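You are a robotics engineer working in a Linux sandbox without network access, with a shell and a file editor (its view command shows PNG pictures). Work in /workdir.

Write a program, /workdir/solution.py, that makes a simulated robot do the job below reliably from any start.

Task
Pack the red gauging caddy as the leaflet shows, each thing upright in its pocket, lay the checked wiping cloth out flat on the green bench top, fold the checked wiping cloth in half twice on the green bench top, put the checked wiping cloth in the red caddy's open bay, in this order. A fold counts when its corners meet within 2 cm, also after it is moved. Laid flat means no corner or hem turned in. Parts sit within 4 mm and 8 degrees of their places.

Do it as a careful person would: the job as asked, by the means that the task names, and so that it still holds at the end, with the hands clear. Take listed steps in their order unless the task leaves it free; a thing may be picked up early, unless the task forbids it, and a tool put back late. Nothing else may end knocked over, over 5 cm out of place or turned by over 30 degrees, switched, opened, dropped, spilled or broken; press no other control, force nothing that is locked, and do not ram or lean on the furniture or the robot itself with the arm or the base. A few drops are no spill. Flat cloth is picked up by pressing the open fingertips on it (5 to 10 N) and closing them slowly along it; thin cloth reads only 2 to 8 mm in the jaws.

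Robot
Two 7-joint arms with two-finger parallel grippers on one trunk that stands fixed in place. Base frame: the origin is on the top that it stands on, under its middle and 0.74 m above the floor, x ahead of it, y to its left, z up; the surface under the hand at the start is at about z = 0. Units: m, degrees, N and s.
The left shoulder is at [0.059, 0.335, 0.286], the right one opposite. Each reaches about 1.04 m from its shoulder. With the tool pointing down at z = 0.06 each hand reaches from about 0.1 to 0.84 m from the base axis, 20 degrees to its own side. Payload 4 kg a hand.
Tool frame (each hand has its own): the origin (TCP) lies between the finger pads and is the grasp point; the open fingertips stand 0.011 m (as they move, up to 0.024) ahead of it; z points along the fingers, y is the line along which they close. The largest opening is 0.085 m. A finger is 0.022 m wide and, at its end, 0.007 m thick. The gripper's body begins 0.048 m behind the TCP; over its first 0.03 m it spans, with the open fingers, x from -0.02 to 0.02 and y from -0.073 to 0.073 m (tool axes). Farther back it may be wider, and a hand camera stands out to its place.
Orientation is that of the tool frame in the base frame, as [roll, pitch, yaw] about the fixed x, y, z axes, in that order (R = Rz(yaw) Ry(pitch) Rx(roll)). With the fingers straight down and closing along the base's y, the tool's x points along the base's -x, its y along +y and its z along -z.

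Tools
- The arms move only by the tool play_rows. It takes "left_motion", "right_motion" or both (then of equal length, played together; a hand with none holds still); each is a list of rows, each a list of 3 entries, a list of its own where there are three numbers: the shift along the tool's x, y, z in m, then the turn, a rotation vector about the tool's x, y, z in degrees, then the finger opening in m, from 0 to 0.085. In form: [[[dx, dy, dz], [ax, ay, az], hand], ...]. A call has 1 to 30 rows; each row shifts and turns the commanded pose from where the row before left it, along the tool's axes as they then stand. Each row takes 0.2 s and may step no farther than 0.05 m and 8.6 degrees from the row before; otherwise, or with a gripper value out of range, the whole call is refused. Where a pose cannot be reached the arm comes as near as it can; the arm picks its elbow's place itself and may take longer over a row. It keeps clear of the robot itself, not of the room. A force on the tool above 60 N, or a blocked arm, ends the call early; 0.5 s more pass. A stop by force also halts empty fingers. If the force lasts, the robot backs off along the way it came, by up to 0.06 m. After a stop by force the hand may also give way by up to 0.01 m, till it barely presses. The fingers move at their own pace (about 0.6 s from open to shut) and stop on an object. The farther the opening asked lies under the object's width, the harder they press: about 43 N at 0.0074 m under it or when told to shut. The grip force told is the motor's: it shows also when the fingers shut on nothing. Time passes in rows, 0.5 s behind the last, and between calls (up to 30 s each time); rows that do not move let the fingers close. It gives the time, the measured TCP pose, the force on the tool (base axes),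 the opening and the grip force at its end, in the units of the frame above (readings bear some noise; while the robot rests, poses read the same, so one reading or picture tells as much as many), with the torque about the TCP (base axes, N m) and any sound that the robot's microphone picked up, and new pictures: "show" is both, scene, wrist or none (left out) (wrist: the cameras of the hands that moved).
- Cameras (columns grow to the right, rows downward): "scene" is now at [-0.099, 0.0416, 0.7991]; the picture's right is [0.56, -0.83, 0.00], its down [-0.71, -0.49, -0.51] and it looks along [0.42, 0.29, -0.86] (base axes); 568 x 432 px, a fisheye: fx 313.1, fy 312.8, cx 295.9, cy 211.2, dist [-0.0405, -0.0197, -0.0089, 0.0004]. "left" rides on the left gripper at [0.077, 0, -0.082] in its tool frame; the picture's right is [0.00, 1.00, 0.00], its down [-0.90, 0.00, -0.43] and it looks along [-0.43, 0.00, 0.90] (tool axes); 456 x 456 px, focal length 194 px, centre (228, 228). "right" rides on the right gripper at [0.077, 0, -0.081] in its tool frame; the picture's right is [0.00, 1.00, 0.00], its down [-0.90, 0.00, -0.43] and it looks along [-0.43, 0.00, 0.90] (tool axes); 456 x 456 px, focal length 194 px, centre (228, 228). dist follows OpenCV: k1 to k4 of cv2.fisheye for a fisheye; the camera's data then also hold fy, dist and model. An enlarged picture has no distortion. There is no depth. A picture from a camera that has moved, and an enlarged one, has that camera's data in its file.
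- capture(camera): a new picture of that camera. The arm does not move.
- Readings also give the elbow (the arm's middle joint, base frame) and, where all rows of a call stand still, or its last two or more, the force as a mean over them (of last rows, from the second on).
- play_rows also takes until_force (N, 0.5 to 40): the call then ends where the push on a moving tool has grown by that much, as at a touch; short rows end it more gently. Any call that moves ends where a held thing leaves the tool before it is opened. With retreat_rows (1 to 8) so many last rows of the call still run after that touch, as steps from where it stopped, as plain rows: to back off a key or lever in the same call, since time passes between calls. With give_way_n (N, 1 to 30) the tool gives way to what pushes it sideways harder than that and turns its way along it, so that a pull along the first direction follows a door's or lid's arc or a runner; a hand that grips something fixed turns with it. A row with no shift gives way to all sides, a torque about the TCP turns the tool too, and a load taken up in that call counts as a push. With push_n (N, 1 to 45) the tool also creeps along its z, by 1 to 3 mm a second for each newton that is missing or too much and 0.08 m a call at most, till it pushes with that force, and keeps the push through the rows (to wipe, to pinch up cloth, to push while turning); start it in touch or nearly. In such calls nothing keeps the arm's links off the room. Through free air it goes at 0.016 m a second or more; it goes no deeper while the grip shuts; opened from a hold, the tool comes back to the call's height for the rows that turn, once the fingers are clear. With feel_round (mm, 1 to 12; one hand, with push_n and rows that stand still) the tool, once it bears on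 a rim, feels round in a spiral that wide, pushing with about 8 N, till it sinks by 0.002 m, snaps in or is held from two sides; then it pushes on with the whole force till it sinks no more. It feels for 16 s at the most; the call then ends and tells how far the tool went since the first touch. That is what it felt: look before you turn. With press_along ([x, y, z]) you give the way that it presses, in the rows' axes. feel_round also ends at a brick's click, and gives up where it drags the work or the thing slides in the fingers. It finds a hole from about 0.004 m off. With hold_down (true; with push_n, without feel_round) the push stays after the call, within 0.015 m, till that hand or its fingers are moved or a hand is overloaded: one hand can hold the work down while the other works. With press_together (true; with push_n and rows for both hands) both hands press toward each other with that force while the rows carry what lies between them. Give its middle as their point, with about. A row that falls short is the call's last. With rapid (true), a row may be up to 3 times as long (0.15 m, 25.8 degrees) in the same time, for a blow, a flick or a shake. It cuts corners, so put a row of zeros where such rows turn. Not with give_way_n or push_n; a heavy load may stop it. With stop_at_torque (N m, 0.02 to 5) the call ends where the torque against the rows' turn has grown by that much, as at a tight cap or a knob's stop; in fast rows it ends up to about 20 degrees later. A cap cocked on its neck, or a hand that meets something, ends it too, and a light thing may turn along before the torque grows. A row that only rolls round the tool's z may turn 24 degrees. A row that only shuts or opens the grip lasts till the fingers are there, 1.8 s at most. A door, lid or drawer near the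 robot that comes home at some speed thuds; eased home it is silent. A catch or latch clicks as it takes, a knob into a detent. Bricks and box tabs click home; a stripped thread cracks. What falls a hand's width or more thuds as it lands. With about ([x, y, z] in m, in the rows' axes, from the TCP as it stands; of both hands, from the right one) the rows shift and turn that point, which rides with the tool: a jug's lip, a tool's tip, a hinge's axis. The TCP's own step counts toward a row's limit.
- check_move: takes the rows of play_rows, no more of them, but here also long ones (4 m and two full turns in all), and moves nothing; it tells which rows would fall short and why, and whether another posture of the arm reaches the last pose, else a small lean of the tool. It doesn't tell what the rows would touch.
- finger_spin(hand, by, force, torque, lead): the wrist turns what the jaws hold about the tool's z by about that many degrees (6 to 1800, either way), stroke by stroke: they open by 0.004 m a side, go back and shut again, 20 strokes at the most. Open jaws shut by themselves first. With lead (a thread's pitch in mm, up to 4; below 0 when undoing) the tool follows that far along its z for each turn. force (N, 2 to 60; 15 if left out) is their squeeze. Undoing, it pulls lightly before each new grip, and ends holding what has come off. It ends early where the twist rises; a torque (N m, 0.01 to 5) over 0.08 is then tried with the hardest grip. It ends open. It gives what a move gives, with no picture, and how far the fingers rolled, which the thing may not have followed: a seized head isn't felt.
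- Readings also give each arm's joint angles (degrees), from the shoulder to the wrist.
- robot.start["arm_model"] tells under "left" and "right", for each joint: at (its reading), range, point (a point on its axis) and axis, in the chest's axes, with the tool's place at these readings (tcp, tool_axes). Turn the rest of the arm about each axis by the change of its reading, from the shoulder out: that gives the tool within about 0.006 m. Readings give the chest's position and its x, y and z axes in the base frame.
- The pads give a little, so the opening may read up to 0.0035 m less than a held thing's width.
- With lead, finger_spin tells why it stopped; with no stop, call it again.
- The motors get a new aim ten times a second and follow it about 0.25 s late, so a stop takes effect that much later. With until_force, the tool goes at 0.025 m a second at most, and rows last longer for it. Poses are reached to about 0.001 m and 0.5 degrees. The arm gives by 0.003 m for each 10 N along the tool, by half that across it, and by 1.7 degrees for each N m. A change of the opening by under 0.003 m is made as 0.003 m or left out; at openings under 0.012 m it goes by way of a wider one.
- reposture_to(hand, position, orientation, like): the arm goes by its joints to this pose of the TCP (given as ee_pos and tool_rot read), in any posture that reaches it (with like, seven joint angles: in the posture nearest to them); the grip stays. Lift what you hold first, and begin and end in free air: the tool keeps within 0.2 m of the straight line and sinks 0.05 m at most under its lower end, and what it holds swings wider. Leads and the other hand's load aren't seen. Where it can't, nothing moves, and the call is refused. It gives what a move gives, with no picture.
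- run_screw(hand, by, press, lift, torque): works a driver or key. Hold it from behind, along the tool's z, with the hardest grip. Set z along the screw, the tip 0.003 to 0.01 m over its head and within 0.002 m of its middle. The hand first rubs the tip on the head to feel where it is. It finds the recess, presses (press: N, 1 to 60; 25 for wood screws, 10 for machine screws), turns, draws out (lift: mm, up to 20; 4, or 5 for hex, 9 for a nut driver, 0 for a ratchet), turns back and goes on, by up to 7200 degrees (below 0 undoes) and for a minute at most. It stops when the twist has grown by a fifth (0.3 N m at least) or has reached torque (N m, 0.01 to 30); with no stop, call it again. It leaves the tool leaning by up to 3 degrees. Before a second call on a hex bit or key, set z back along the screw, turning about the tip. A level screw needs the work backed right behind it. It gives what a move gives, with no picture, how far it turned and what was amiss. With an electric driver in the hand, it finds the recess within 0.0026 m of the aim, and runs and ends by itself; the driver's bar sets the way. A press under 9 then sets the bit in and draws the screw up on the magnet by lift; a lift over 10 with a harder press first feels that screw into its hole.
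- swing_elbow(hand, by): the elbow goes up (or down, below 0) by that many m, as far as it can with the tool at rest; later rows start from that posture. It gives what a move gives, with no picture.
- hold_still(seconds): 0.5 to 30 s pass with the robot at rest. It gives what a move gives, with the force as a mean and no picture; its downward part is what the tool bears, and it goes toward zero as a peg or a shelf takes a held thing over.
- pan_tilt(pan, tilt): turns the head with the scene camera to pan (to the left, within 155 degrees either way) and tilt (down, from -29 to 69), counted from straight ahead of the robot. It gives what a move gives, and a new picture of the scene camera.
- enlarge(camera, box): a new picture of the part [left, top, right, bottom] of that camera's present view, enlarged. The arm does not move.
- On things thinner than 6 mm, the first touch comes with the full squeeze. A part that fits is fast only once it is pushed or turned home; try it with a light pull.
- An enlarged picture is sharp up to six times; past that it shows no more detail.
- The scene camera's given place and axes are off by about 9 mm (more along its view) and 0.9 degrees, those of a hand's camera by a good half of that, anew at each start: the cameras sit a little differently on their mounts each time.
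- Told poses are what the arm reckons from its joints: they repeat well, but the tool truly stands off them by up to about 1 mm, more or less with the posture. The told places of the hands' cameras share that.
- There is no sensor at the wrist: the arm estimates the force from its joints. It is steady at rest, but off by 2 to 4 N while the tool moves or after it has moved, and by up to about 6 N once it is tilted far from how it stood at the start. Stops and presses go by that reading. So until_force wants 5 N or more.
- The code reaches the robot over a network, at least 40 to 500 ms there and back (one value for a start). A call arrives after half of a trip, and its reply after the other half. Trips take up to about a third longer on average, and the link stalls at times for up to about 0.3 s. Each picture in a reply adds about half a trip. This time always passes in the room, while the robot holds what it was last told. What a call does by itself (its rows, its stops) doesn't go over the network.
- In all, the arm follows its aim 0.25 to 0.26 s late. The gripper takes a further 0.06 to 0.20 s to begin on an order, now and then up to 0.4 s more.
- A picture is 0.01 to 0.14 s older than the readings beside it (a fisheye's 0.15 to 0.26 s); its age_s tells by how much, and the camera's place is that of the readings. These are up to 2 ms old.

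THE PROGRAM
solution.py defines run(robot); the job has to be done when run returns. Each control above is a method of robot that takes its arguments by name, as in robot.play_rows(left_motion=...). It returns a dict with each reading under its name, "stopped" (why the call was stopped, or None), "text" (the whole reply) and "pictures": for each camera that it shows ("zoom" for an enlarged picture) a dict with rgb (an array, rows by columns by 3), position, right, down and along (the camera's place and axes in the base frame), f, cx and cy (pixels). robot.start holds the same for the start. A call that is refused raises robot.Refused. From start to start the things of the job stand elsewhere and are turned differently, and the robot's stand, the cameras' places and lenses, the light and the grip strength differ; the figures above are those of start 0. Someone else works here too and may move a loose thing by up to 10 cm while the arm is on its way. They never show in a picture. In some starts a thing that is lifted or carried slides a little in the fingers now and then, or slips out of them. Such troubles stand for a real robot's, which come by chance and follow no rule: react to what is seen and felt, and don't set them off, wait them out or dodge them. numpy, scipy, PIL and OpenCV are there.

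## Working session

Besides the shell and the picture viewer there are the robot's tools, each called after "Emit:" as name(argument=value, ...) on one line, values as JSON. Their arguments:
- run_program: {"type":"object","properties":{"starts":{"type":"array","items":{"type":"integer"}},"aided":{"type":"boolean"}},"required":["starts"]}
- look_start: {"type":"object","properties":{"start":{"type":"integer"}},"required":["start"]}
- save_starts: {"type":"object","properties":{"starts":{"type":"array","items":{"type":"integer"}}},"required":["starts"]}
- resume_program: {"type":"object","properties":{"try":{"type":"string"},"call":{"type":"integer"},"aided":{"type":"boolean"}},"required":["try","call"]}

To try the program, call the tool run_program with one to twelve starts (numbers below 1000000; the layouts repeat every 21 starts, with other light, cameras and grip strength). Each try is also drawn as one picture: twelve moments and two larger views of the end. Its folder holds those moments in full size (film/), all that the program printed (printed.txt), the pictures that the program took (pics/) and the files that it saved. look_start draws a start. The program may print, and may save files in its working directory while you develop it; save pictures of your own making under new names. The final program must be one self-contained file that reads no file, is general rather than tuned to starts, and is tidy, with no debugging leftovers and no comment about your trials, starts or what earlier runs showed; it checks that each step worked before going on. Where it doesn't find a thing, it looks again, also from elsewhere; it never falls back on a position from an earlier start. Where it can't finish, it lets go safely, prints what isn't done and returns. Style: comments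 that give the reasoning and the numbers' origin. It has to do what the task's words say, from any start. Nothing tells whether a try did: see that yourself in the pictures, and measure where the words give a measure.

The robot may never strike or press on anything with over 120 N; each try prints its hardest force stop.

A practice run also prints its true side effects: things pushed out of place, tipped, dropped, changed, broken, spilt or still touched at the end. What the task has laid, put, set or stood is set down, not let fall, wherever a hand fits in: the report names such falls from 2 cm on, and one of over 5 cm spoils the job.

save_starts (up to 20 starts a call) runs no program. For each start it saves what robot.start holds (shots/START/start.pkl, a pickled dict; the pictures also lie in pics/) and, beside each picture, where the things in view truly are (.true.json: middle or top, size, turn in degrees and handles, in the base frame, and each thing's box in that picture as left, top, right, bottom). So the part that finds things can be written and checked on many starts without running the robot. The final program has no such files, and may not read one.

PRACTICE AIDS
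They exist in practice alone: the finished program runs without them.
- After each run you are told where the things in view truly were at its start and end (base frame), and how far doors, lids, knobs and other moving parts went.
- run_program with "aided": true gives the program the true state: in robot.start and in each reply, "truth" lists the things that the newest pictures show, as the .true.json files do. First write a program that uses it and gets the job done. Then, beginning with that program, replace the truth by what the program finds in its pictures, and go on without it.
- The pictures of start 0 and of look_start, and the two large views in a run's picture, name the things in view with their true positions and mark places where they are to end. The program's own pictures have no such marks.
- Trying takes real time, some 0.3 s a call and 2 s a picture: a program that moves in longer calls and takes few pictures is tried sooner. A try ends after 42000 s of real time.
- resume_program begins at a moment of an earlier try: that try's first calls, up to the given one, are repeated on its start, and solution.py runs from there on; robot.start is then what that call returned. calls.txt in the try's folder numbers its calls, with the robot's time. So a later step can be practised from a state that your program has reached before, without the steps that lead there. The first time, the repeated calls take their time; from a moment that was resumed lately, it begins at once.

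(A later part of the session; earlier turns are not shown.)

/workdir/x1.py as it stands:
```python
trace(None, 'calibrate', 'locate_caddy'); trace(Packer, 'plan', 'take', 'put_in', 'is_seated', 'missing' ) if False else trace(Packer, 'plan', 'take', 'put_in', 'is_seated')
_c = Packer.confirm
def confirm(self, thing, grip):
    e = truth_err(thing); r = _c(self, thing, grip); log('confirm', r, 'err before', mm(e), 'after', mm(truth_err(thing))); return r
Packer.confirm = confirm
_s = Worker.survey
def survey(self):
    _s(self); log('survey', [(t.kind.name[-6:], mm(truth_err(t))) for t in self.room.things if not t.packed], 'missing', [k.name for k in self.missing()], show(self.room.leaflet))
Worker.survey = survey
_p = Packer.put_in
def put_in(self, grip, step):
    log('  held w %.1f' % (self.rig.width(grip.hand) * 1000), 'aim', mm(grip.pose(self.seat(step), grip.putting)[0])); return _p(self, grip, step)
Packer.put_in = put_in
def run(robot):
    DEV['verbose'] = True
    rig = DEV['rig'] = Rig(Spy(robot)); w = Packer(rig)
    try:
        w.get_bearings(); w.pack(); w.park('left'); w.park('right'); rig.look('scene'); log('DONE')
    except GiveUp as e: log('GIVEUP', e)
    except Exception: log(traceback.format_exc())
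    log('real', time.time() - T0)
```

```bash
cd /workdir; ls; wc -l src/*.py dev.py x1.py mk2.py; cat mk2.py; cat src/p0.py
```

```text
col.py
cv.py
dev.py
e1.py
e10.py
e11.py
e12.py
e13.py
e14.py
e15.py
e16.py
e17.py
e2.py
e3.py
e4.py
e5.py
e6.py
e7.py
e8.py
e9.py
kin.py
lg.sh
lib0.py
lib1.py
lib2.py
lib3.py
lib4.py
lib5.py
lib6.py
meas.py
mk.py
mk2.py
mm.py
mont.py
pf.py
pics
pl.sh
plan.py
prof.py
runs
shots
solution.py
spyl.py
src
start0
t1.py
t2.py
t3.py
t4.py
t5.py
t6.py
vt.py
x1.py
   324 src/p0.py
    96 src/p1.py
   315 src/p2.py
   590 src/p3.py
   150 src/p4.py
   161 src/p5.py
   222 src/p6.py
    79 dev.py
    21 x1.py
     5 mk2.py
  1963 total
# mk2.py [exp.py] -> solution.py = src/p*.py (+ dev.py + exp)
import sys,glob
s=''.join(open(f).read() for f in sorted(glob.glob('/workdir/src/p*.py')))
if len(sys.argv)>1: s+=open('/workdir/dev.py').read()+''.join(open(f).read() for f in sys.argv[1:])
open('/workdir/solution.py','w').write(s); compile(s,'solution.py','exec')
"""Pack the gauging caddy, then spread, fold and stow the wiping cloth.

Lengths are in metres and angles in degrees, in the robot's base frame unless
said otherwise. Every place is found in the pictures; only the sizes of the
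things and of the robot are built in.
"""
import itertools
from dataclasses import dataclass

import cv2
import numpy as np
from scipy import ndimage
from scipy.optimize import least_squares
from scipy.spatial.transform import Rotation


class GiveUp(Exception):
    """A step has failed and cannot be put right."""


# ---------------------------------------------------------------- geometry

UP = np.array([0.0, 0.0, 1.0])
NO_LEAN = np.zeros(3)
HANDS = ("left", "right")
OTHER = {"left": "right", "right": "left"}
SHOULDER = {"left": np.array([0.059, 0.335, 0.286]),
            "right": np.array([0.059, -0.335, 0.286])}
# From the arm model: the wrist lies 0.31 behind the TCP, and the elbow's range
# keeps it 0.245 to 0.729 from the shoulder. Both ends are given a margin.
WRIST_TO_TCP = 0.31
WRIST_RANGE = (0.258, 0.703)
OPEN = 0.085


def length(v):
    return float(np.linalg.norm(v))


def unit(v):
    return np.asarray(v, float) / length(v)


def flat(v):
    """The point or vector, or several, with the height taken away."""
    return np.asarray(v, float)[..., :2] @ np.eye(2, 3)


def bearing(v):
    return float(np.degrees(np.arctan2(v[1], v[0])))


def towards(angle):
    """The level unit vector with that bearing."""
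    return np.array([np.cos(np.radians(angle)), np.sin(np.radians(angle)), 0.0 * angle])


def wrap(angle):
    return (angle + 180) % 360 - 180


def left_of(v):
    return np.array([-v[1], v[0], 0.0])


def yawed(angle):
    """The rotation matrix about the upright axis."""
    return np.array([towards(angle), towards(angle + 90), UP]).T


def tilted(lean):
    """The rotation that tips the upright axis along `lean`, by its length."""
    return Rotation.from_rotvec(left_of(lean), degrees=True).as_matrix()


def attitude(heading, lean=NO_LEAN):
    """The tool's rotation: fingers down, its camera on the side away from
    `heading`, and then its body tipped along the level vector `lean`."""
    return tilted(lean) @ yawed(heading) @ np.diag([-1.0, 1.0, -1.0])


def heading_and_lean(rot):
    """The inverse of attitude()."""
    body = -rot[:, 2]
    spread = length(body[:2])
    lean = flat(body) / max(spread, 1e-9) * np.degrees(np.arctan2(spread, body[2]))
    return bearing(-(tilted(-lean) @ rot)[:, 0]), lean


def wrist_turn(hand, point, heading):
    """How far the last joint stands from its stop, 0 to 360. It cannot pass
    the heading that points straight away from the arm's own base."""
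    return (heading - bearing(point - SHOULDER[hand])) % 360


def wrist_distance(hand, point, rot):
    return length(point - rot[:, 2] * WRIST_TO_TCP - SHOULDER[hand])


def in_reach(hand, point, rot):
    return WRIST_RANGE[0] <= wrist_distance(hand, point, rot) <= WRIST_RANGE[1]


def lean_to_reach(hand, point):
    """The least lean, to or from the arm's base, that brings a TCP in reach."""
    outward = unit(flat(point - SHOULDER[hand]))
    for angle in sorted(range(-60, 45), key=abs):
        rot = attitude(0, outward * angle)
        if in_reach(hand, point, rot):
            return outward * angle
    return NO_LEAN


def fingertip(opening):
    """How far the fingertips stand ahead of the TCP. They swing on links of
    0.057, from 0.011 when open to 0.024 when shut."""
    return 0.024 - 0.057 * (0.995 - np.sqrt(1 - (opening / 0.114 - 0.1) ** 2))


@dataclass
class Place:
    """Where something stands: its foot's middle and its turn."""
    at: np.ndarray
    yaw: float = 0.0

    def world(self, points):
        return np.asarray(points) @ yawed(self.yaw).T + self.at

    def local(self, points):
        return (np.asarray(points) - self.at) @ yawed(self.yaw)

    def moved(self, change):
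        """This place shifted by change[:2] and turned by change[2], if given."""
        return Place(self.at + flat(change), self.yaw + sum(change[2:]))


# ---------------------------------------------------------------- pictures

class Picture:
    """A picture with its camera's place, corrected by the mount's error: a
    shift and a rotation vector (radians) in the axes of `carrier`."""

    def __init__(self, data, carrier, error):
        self.data = data
        self.rgb = data["rgb"].astype(np.float32)
        self.carrier = carrier
        self.correct(error)

    def correct(self, error):
        data = self.data
        twist = Rotation.from_rotvec(self.carrier @ error[3:]).as_matrix()
        self.eye = np.array(data["position"]) + self.carrier @ error[:3]
        self.axes = np.array([data["right"], data["down"], data["along"]]) @ twist.T

    def pixel(self, points):
        """Column and row of points; whole numbers are the pixels' middles."""
        data = self.data
        seen = (points - self.eye) @ self.axes.T
        if data.get("model") == "fisheye":
            radius = np.maximum(np.hypot(seen[..., 0], seen[..., 1]), 1e-9)
            angle = np.arctan2(radius, seen[..., 2])
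            bend = 1 + sum(k * angle ** (2 * i + 2) for i, k in enumerate(data["dist"]))
            # Beyond 1.1 rad the lens formula folds back into the picture.
            scale = np.where(angle < 1.1, angle * bend / radius, 1e6)
        else:
            scale = 1 / np.maximum(seen[..., 2], 1e-6)
        focal = [data["f"], data.get("fy", data["f"])]
        return seen[..., :2] * scale[..., None] * focal + [data["cx"] - 0.5, data["cy"] - 0.5]

    def on_level(self, pixels, height):
        """Where the rays of pixels meet a level (for pictures without distortion)."""
        data = self.data
        slope = (pixels + 0.5 - [data["cx"], data["cy"]]) / data["f"]
        rays = slope @ self.axes[:2] + self.axes[2]
        return self.eye + rays * ((height - self.eye[2]) / rays[..., 2])[..., None]


def tones(rgb):
    """Lightness, warmth and greenness, as logarithms: exposure and colour cast
    then only add a constant to each."""
    red, green, blue = np.moveaxis(np.log(rgb + 4), -1, 0)
    return np.stack([green, (red - blue) / 2, green - (red + blue) / 2], -1)


BENCH_WARM, BENCH_GREEN = -0.03, 0.14  # the bench top's tones next to white paper


class TopView:
    """A picture redrawn on a level plane, as a map with square cells. Taller
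    things appear as the shadows that a lamp at the camera would cast."""

    def __init__(self, picture, centre, half, cell, height=0.0):
        self.eye, self.cell, self.height = picture.eye, cell, height
        self.origin = flat(centre) - [half, half, -height]
        size = int(2 * half / cell) + 1
        self.grid = self.points(np.dstack(np.meshgrid(np.arange(size), np.arange(size))))
        source = picture.pixel(self.grid).astype(np.float32)
        limit = np.array(picture.rgb.shape[1::-1]) - 1
        self.seen = ((source >= 0) & (source <= limit)).all(-1)
        self.rgb = cv2.remap(picture.rgb, np.clip(source, -9, 9999), None, cv2.INTER_LINEAR)
        # The bench top serves as the grey card for exposure and colour cast.
        raw = tones(cv2.GaussianBlur(self.rgb, (0, 0), 0.8))
        sample = tones(cv2.blur(picture.rgb, (5, 5))[::4, ::4]).reshape(-1, 3)
        bench = ((sample[:, 0] > 4.0) & (abs(sample[:, 1] - BENCH_WARM) < 0.14)
                 & (abs(sample[:, 2] - 0.16) < 0.08))
        card = np.median(sample[bench], 0) if bench.sum() > 50 else [4.9, BENCH_WARM, BENCH_GREEN]
        self.light, self.warm, self.green = np.moveaxis(raw - card + [0, BENCH_WARM, BENCH_GREEN], -1, 0)

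    def points(self, cells):
        cells = np.asarray(cells, float)
        return self.origin + self.cell * np.concatenate([cells, cells[..., :1] * 0], -1)

    def cells(self, points):
        """The cells that hide, or are hidden by, points at any height."""
        rays = points - self.eye
        stretch = (self.height - self.eye[2]) / np.minimum(rays[..., 2:], -1e-3)
        return (self.eye + rays * stretch - self.origin)[..., :2] / self.cell

    def read(self, layer, points, outside=0.0):
        cells = self.cells(points)
        return ndimage.map_coordinates(np.asarray(layer, np.float32), [cells[..., 1], cells[..., 0]],
                                       order=1, cval=outside)

    def coloured(self, hue, span, strength):
        """Cells whose hue (0 orange, 90 green, 180 blue) is that, and strong enough."""
        off = wrap(np.degrees(np.arctan2(self.green, self.warm)) - hue)
        return self.seen & (abs(off) < span) & (np.hypot(self.green, self.warm) > strength)

    def bench(self):
        return (self.seen & (abs(self.green - BENCH_GREEN) < 0.075) & (abs(self.warm - BENCH_WARM) < 0.1)
                & (self.light > -0.9))

    def disc(self, diameter):
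        size = 2 * max(1, round(diameter / self.cell / 2)) + 1
        return cv2.getStructuringElement(cv2.MORPH_ELLIPSE, (size, size))

    def opened(self, mask, diameter):
        """The mask without its parts narrower than that."""
        return cv2.morphologyEx(mask.astype(np.uint8), cv2.MORPH_OPEN, self.disc(diameter)) > 0

    def closed(self, mask, diameter):
        """The mask with its gaps narrower than that filled."""
        return cv2.morphologyEx(mask.astype(np.uint8), cv2.MORPH_CLOSE, self.disc(diameter)) > 0

    def grown(self, mask, diameter):
        return cv2.dilate(mask.astype(np.uint8), self.disc(diameter)) > 0

    def silhouette(self, points):
        """The mask of the cells that a convex body covers."""
        mask = np.zeros(self.seen.shape, np.uint8)
        corners = np.clip(hull(self.cells(points)), -30000, 30000)
        return cv2.fillConvexPoly(mask, np.round(corners).astype(np.int32), 1) > 0

    def blobs(self, mask, least_area):
        """The outlines of a mask's connected parts, as cells, largest first."""
        found, _ = cv2.findContours(mask.astype(np.uint8), cv2.RETR_EXTERNAL, cv2.CHAIN_APPROX_SIMPLE)
        found = [c[:, 0].astype(np.float32) for c in found
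                 if cv2.contourArea(c) * self.cell ** 2 > least_area]
        return sorted(found, key=cv2.contourArea, reverse=True)


def hull(cells):
    return cv2.convexHull(np.asarray(cells, np.float32))[:, 0]


def overlap(one, other):
    """The shared area of two convex outlines over the area that either covers."""
    shared, _ = cv2.intersectConvexConvex(one, other)
    return shared / max(cv2.contourArea(one) + cv2.contourArea(other) - shared, 1e-9)


COMPASS = np.array([towards(a)[:2] for a in range(0, 360, 10)]).T


def fit_outline(view, blob, points, start, turns, tolerance):
    """Shift (and turn) a convex body until its silhouette reaches as far as the
    blob in every direction. Directions that are off by more than the tolerance
    count little, so a part may be hidden. Gives the place and the overlap."""
    reach = (blob @ COMPASS).max(0) + 0.5

    def outline(change):
        return view.cells(start.moved(change).world(points))

    def misfit(change):
        return ((outline(change) @ COMPASS).max(0) - reach) * view.cell

    steps = np.array([0.0002, 0.0002, 0.2][:2 + turns])
    change = np.zeros(len(steps))
    for softness in (8, 4, 2, 1, 1, 1):
        error = misfit(change)
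        slopes = np.array([misfit(change + step) - error for step in np.diag(steps)]).T
        weight = 1 / np.hypot(1, error / (tolerance * softness))
        change = change - steps * np.linalg.lstsq(slopes * weight[:, None], error * weight, rcond=1e-3)[0]
    return start.moved(change), overlap(hull(outline(change)), hull(blob))


def climb(score, place, step, least):
    """The nearest best place, by steps that halve whenever none of them helps."""
    best = score(place)
    while step >= least:
        tries = [place.moved(np.multiply(way, [step, step, step * 400]))
                 for way in itertools.product((-1, 0, 1), repeat=3) if any(way)]
        scores = [score(other) for other in tries]
        if max(scores) > best:
            best, place = max(scores), tries[int(np.argmax(scores))]
        else:
            step /= 2
    return place, best


def fit_marks(view, marks, starts):
    """The place where a thing's marks (pairs of a mask and of points that should
    lie in it) fit best, and the share that do. Blurred masks draw it near first."""
    fits = [(place, 0.0) for place in starts]
    for blur, keep in ((0.015, 6), (0.007, 3), (0.003, 1)):
        layers = [(cv2.GaussianBlur(mask.astype(np.float32), (0, 0), blur / view.cell), points)
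                  for mask, points in marks]

        def score(place):
            return np.mean([view.read(layer, place.world(points)).mean() for layer, points in layers])

        places = sorted((place for place, _ in fits), key=score, reverse=True)[:keep]
        fits = [climb(score, place, blur, blur / 4) for place in places]
    return fits[0] if fits else (None, 0.0)
```

```bash
cd /workdir; cat src/p1.py; cat dev.py; cat x1.py
```

```text
# ---------------------------------------------------------------- moving and looking

class Rig:
    """The robot, driven by poses in the base frame. A way is a list of stations:
    the TCP's place, the tool's rotation and the opening (None: as before)."""

    def __init__(self, robot):
        self.robot = robot
        self.last = robot.start
        self.asked = {hand: OPEN for hand in HANDS}
        self.mount = {camera: np.zeros(6) for camera in HANDS + ("scene",)}

    def pose(self, hand):
        rot = Rotation.from_euler("xyz", self.last[hand + "_tool_rot"], degrees=True)
        return np.array(self.last[hand + "_ee_pos"]), rot.as_matrix()

    def is_at(self, hand, point, within):
        return length(self.pose(hand)[0] - point) < within

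    def width(self, hand):
        return self.last[hand + "_grip_width"]

    def rows(self, ways, step, turn):
        """Rows for one or both hands along their ways, in step with each other.
        The tool turns the way round that keeps the last joint off its stop."""
        rows = {hand: [] for hand in ways}
        now = {hand: (*self.pose(hand), self.asked[hand]) for hand in ways}
        for stations in zip(*ways.values()):
            legs, count = {}, 1
            for hand, (goal, rot, opening) in zip(ways, stations):
                point, before, was = now[hand]
                now[hand] = (goal, before if rot is None else rot, was if opening is None else opening)
                (heading, lean), (new_heading, new_lean) = map(heading_and_lean, (before, now[hand][1]))
                swing = (wrist_turn(hand, goal, new_heading) - wrist_turn(hand, point, heading)
                         + wrap(bearing(goal - SHOULDER[hand]) - bearing(point - SHOULDER[hand])))
                legs[hand] = (goal - point, before, heading, swing, lean, new_lean - lean)
                angle = 1.03 * np.hypot(swing, length(new_lean - lean))
                count = max(count, int(np.ceil(max(length(goal - point) / step, angle / turn))))
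            for hand, (shift, rot, heading, swing, lean, tip) in legs.items():
                for share in np.arange(1, count + 1) / count:
                    after = attitude(heading + swing * share, lean + tip * share)
                    rows[hand].append([(rot.T @ shift / count).tolist(),
                                       Rotation.from_matrix(rot.T @ after).as_rotvec(degrees=True).tolist(),
                                       float(now[hand][2])])
                    rot = after
        return rows

    def play(self, rows, **options):
        """Play rows, 30 to a call. Gives the reason for an early stop, or None."""
        for first in range(0, len(next(iter(rows.values()))), 30):
            part = {hand + "_motion": rows[hand][first:first + 30] for hand in rows}
            self.last = self.robot.play_rows(**part, **options)
            for hand in rows:
                self.asked[hand] = part[hand + "_motion"][-1][2]
            if self.last["stopped"]:
                return self.last["stopped"]
        return None

    def move(self, hand, way, step=0.045, turn=8.3, **options):
        """A row may step 0.05 and turn 8.6 degrees; the defaults stay just under."""
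        return self.play(self.rows({hand: way}, step, turn), **options)

    def jaws(self, hand, openings, **options):
        """Stand still and go through these openings, one to a row."""
        return self.play({hand: [[[0, 0, 0], [0, 0, 0], float(w)] for w in openings]}, **options)

    def rise(self, hand, height, opening=None):
        """Go straight up to that height, unless the TCP is higher already."""
        point = self.pose(hand)[0]
        return self.move(hand, [(flat(point) + UP * max(height, point[2]), None, opening)])

    def can_follow(self, hand, way):
        rows = self.rows({hand: way}, 1.0, 60)[hand]
        try:
            reply = self.robot.check_move(**{hand + "_motion": rows})
        except self.robot.Refused:
            return False
        return not reply.get(hand + " hand would fall short")

    def picture(self, camera, data):
        axes = np.array([data["right"], data["down"], data["along"]]).T
        return Picture(data, axes if camera == "scene" else self.pose(camera)[1], self.mount[camera])

    def look(self, camera):
        return self.picture(camera, self.robot.capture(camera=camera)["pictures"][camera])

    def look_closely(self, camera, wide, points):
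        """An enlarged picture of the part of `wide` that shows these points."""
        pixels = wide.pixel(points)
        size = np.array(wide.rgb.shape[1::-1])
        half = int(np.clip(np.ptp(pixels, axis=0).max() / 2 + 6, 40, size.min() // 2))
        x, y = np.clip((pixels.min(0) + pixels.max(0)) / 2, half, size - half).astype(int).tolist()
        reply = self.robot.enlarge(camera=camera, box=[x - half, y - half, x + half, y + half])
        return self.picture(camera, reply["pictures"]["zoom"])


# ======== development hooks (never in the final file)
import json, time, os, functools, traceback
np.set_printoptions(precision=1, suppress=True, linewidth=220)
LOG = open('log.txt', 'w'); DAT = open('data.jsonl', 'w'); T0 = time.time(); DEV = {'truth': {}, 'n': 0, 'depth': 0}
BM = np.array([[1, 1, 0], [-1, 1, 0], [0, 0, 2 ** .5]]) / 2 ** .5
def log(*a): print('%5.1f' % DEV.get('t', 0), *a, file=LOG, flush=True)
def mm(x): return ','.join('%.1f' % (k * 1000) for k in x)
def show(x):
    if isinstance(x, Thing): return '<%s %s>' % (x.kind.name, mm(x.place.at))
    if isinstance(x, Kind): return x.name
    if isinstance(x, Place): return '(%s y%.1f)' % (mm(x.at), x.yaw)
    if isinstance(x, Grip): return 'G(%s tip%.0f sl%.0f tilt%d %d>%d m%.1f)' % (x.hand, x.tip * 1000, x.slack * 1000, x.tilt, x.taking, x.putting, x.merit * 1000)
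    if isinstance(x, np.ndarray): return mm(x) if x.ndim == 1 and len(x) < 7 else '[..]'
    if isinstance(x, (tuple, list)): return '[' + ' '.join(show(k) for k in x[:6]) + ']'
    if isinstance(x, (float, np.floating)): return '%.4g' % x
    if isinstance(x, (bool, np.bool_, int, str, np.integer)) or x is None: return str(x)
    return '_'
def trace(owner, *names):
    for name in names:
        def wrapf(f, name=name):
            @functools.wraps(f)
            def g(*a, **k):
                before = ' '.join(s for s in map(show, a) if s != '_'); r = f(*a, **k); log(name, before, '->', show(r)); return r
            return g
        if owner is None: globals()[name] = wrapf(globals()[name])
        else: setattr(owner, name, wrapf(getattr(owner, name)))
def ticket(n, tag):
    for i in range(100):
        try: os.mkdir('/tmp/ticket_%s_%d' % (tag, i)); return i % n
        except FileExistsError: pass
class Spy:
    def __init__(s, robot): s.r = robot; s.start = robot.start; s.Refused = robot.Refused; s.last = robot.start; s.seen(robot.start)
    def seen(s, r):
        used = set()
        for t in r.get('truth') or []:
            if 'centre' in t and 'cloth' not in t['name']:
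                old = DEV['truth'].setdefault(t['name'], []); c = np.array(t['centre'])
                if len(old) < (2 if 'bottle' in t['name'] else 1) and all(length(o['centre'] - c) > .03 for o in old): old.append(t); continue
                if 'bottle' in t['name']:
                    allb = [x for x in r['truth'] if x['name'] == t['name']]
                    if len(allb) == 2: DEV['truth'][t['name']] = allb
                    if t['tilt'] > 5: log('   TRUE bottle tilt', t['tilt'], mm(c))
                    continue
                o = old[0]; d = length(o['centre'] - c)
                if d > .0025 or abs(o['tilt'] - t['tilt']) > 2:
                    if t['foot_top_z'][0] < .004 or t['tilt'] > 3 or t['name'] in ('gauging caddy', 'leaflet'): log('   TRUE', t['name'], mm(o['centre']), '>', mm(c), 'tilt', t['tilt'], 'yaw', t['yaw'], 'foot', t['foot_top_z'][0])
                    old[0] = t
            elif 'cloth' in t['name']: DEV['cloth'] = t
    def __getattr__(s, name):
        def call(**k):
            r = getattr(s.r, name)(**k); DEV['n'] += 1
            if name == 'check_move':
                bad = [x for key, x in r.items() if 'short' in key]
                if bad: log('   check', str(bad)[:110])
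                return r
            if 't' in r: DEV['t'] = r['t']
            if 'left_ee_pos' in r: s.last = r
            s.seen(r)
            if name == 'play_rows' and (r['stopped'] or 'feel_round' in k or 'until_force' in k and DEV.get('verbose')):
                h = 'left' if 'left_motion' in k else 'right'
                log('   #%d' % DEV['n'], h, 'feel' if 'feel_round' in k else '', mm(r[h + '_ee_pos']), 'w %.1f' % (r[h + '_grip_width'] * 1000), 'F', np.array(r[h + '_ft_force']), str(r['stopped'])[:70])
            for cam, p in (r.get('pictures') or {}).items():
                c = k.get('camera', cam); f = 'p%03d_%s%s.png' % (DEV['n'], c, 'Z' if cam == 'zoom' else '')
                cv2.imwrite(f, p['rgb'][:, :, ::-1])
                print(json.dumps(dict(file=f, camera=c, t=DEV.get('t'), tag=DEV.get('tag'), mount=DEV['rig'].mount[c].tolist() if 'rig' in DEV else None, rot=s.last.get(c + '_tool_rot'), pos=s.last.get(c + '_ee_pos'), width=s.last.get(c + '_grip_width'), truth=r.get('truth'),
                                      cam={a: np.array(x).tolist() for a, x in p.items() if a != 'rgb'}), default=lambda x: np.array(x).tolist()), file=DAT, flush=True)
            return r
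        return call
_move = Rig.move
def move(self, hand, way, *a, **k):
    r = _move(self, hand, way, *a, **k); e = self.pose(hand)[0] - way[-1][0]
    if not r and length(e) > .008 and 'push_n' not in k: log('   SHORT', hand, mm(e), self.last[hand + '_joint angles'])
    return r
Rig.move = move
def truth_err(thing):
    T = DEV['truth'].get(thing.kind.name, [])
    return min((flat(thing.place.at - t['centre']) for t in T), key=length)[:2] if T else []
trace(None, 'calibrate', 'locate_caddy'); trace(Packer, 'plan', 'take', 'put_in', 'is_seated', 'missing' ) if False else trace(Packer, 'plan', 'take', 'put_in', 'is_seated')
_c = Packer.confirm
def confirm(self, thing, grip):
    e = truth_err(thing); r = _c(self, thing, grip); log('confirm', r, 'err before', mm(e), 'after', mm(truth_err(thing))); return r
Packer.confirm = confirm
_s = Worker.survey
def survey(self):
    _s(self); log('survey', [(t.kind.name[-6:], mm(truth_err(t))) for t in self.room.things if not t.packed], 'missing', [k.name for k in self.missing()], show(self.room.leaflet))
Worker.survey = survey
_p = Packer.put_in
def put_in(self, grip, step):
    log('  held w %.1f' % (self.rig.width(grip.hand) * 1000), 'aim', mm(grip.pose(self.seat(step), grip.putting)[0])); return _p(self, grip, step)
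Packer.put_in = put_in
def run(robot):
    DEV['verbose'] = True
    rig = DEV['rig'] = Rig(Spy(robot)); w = Packer(rig)
    try:
        w.get_bearings(); w.pack(); w.park('left'); w.park('right'); rig.look('scene'); log('DONE')
    except GiveUp as e: log('GIVEUP', e)
    except Exception: log(traceback.format_exc())
    log('real', time.time() - T0)
```

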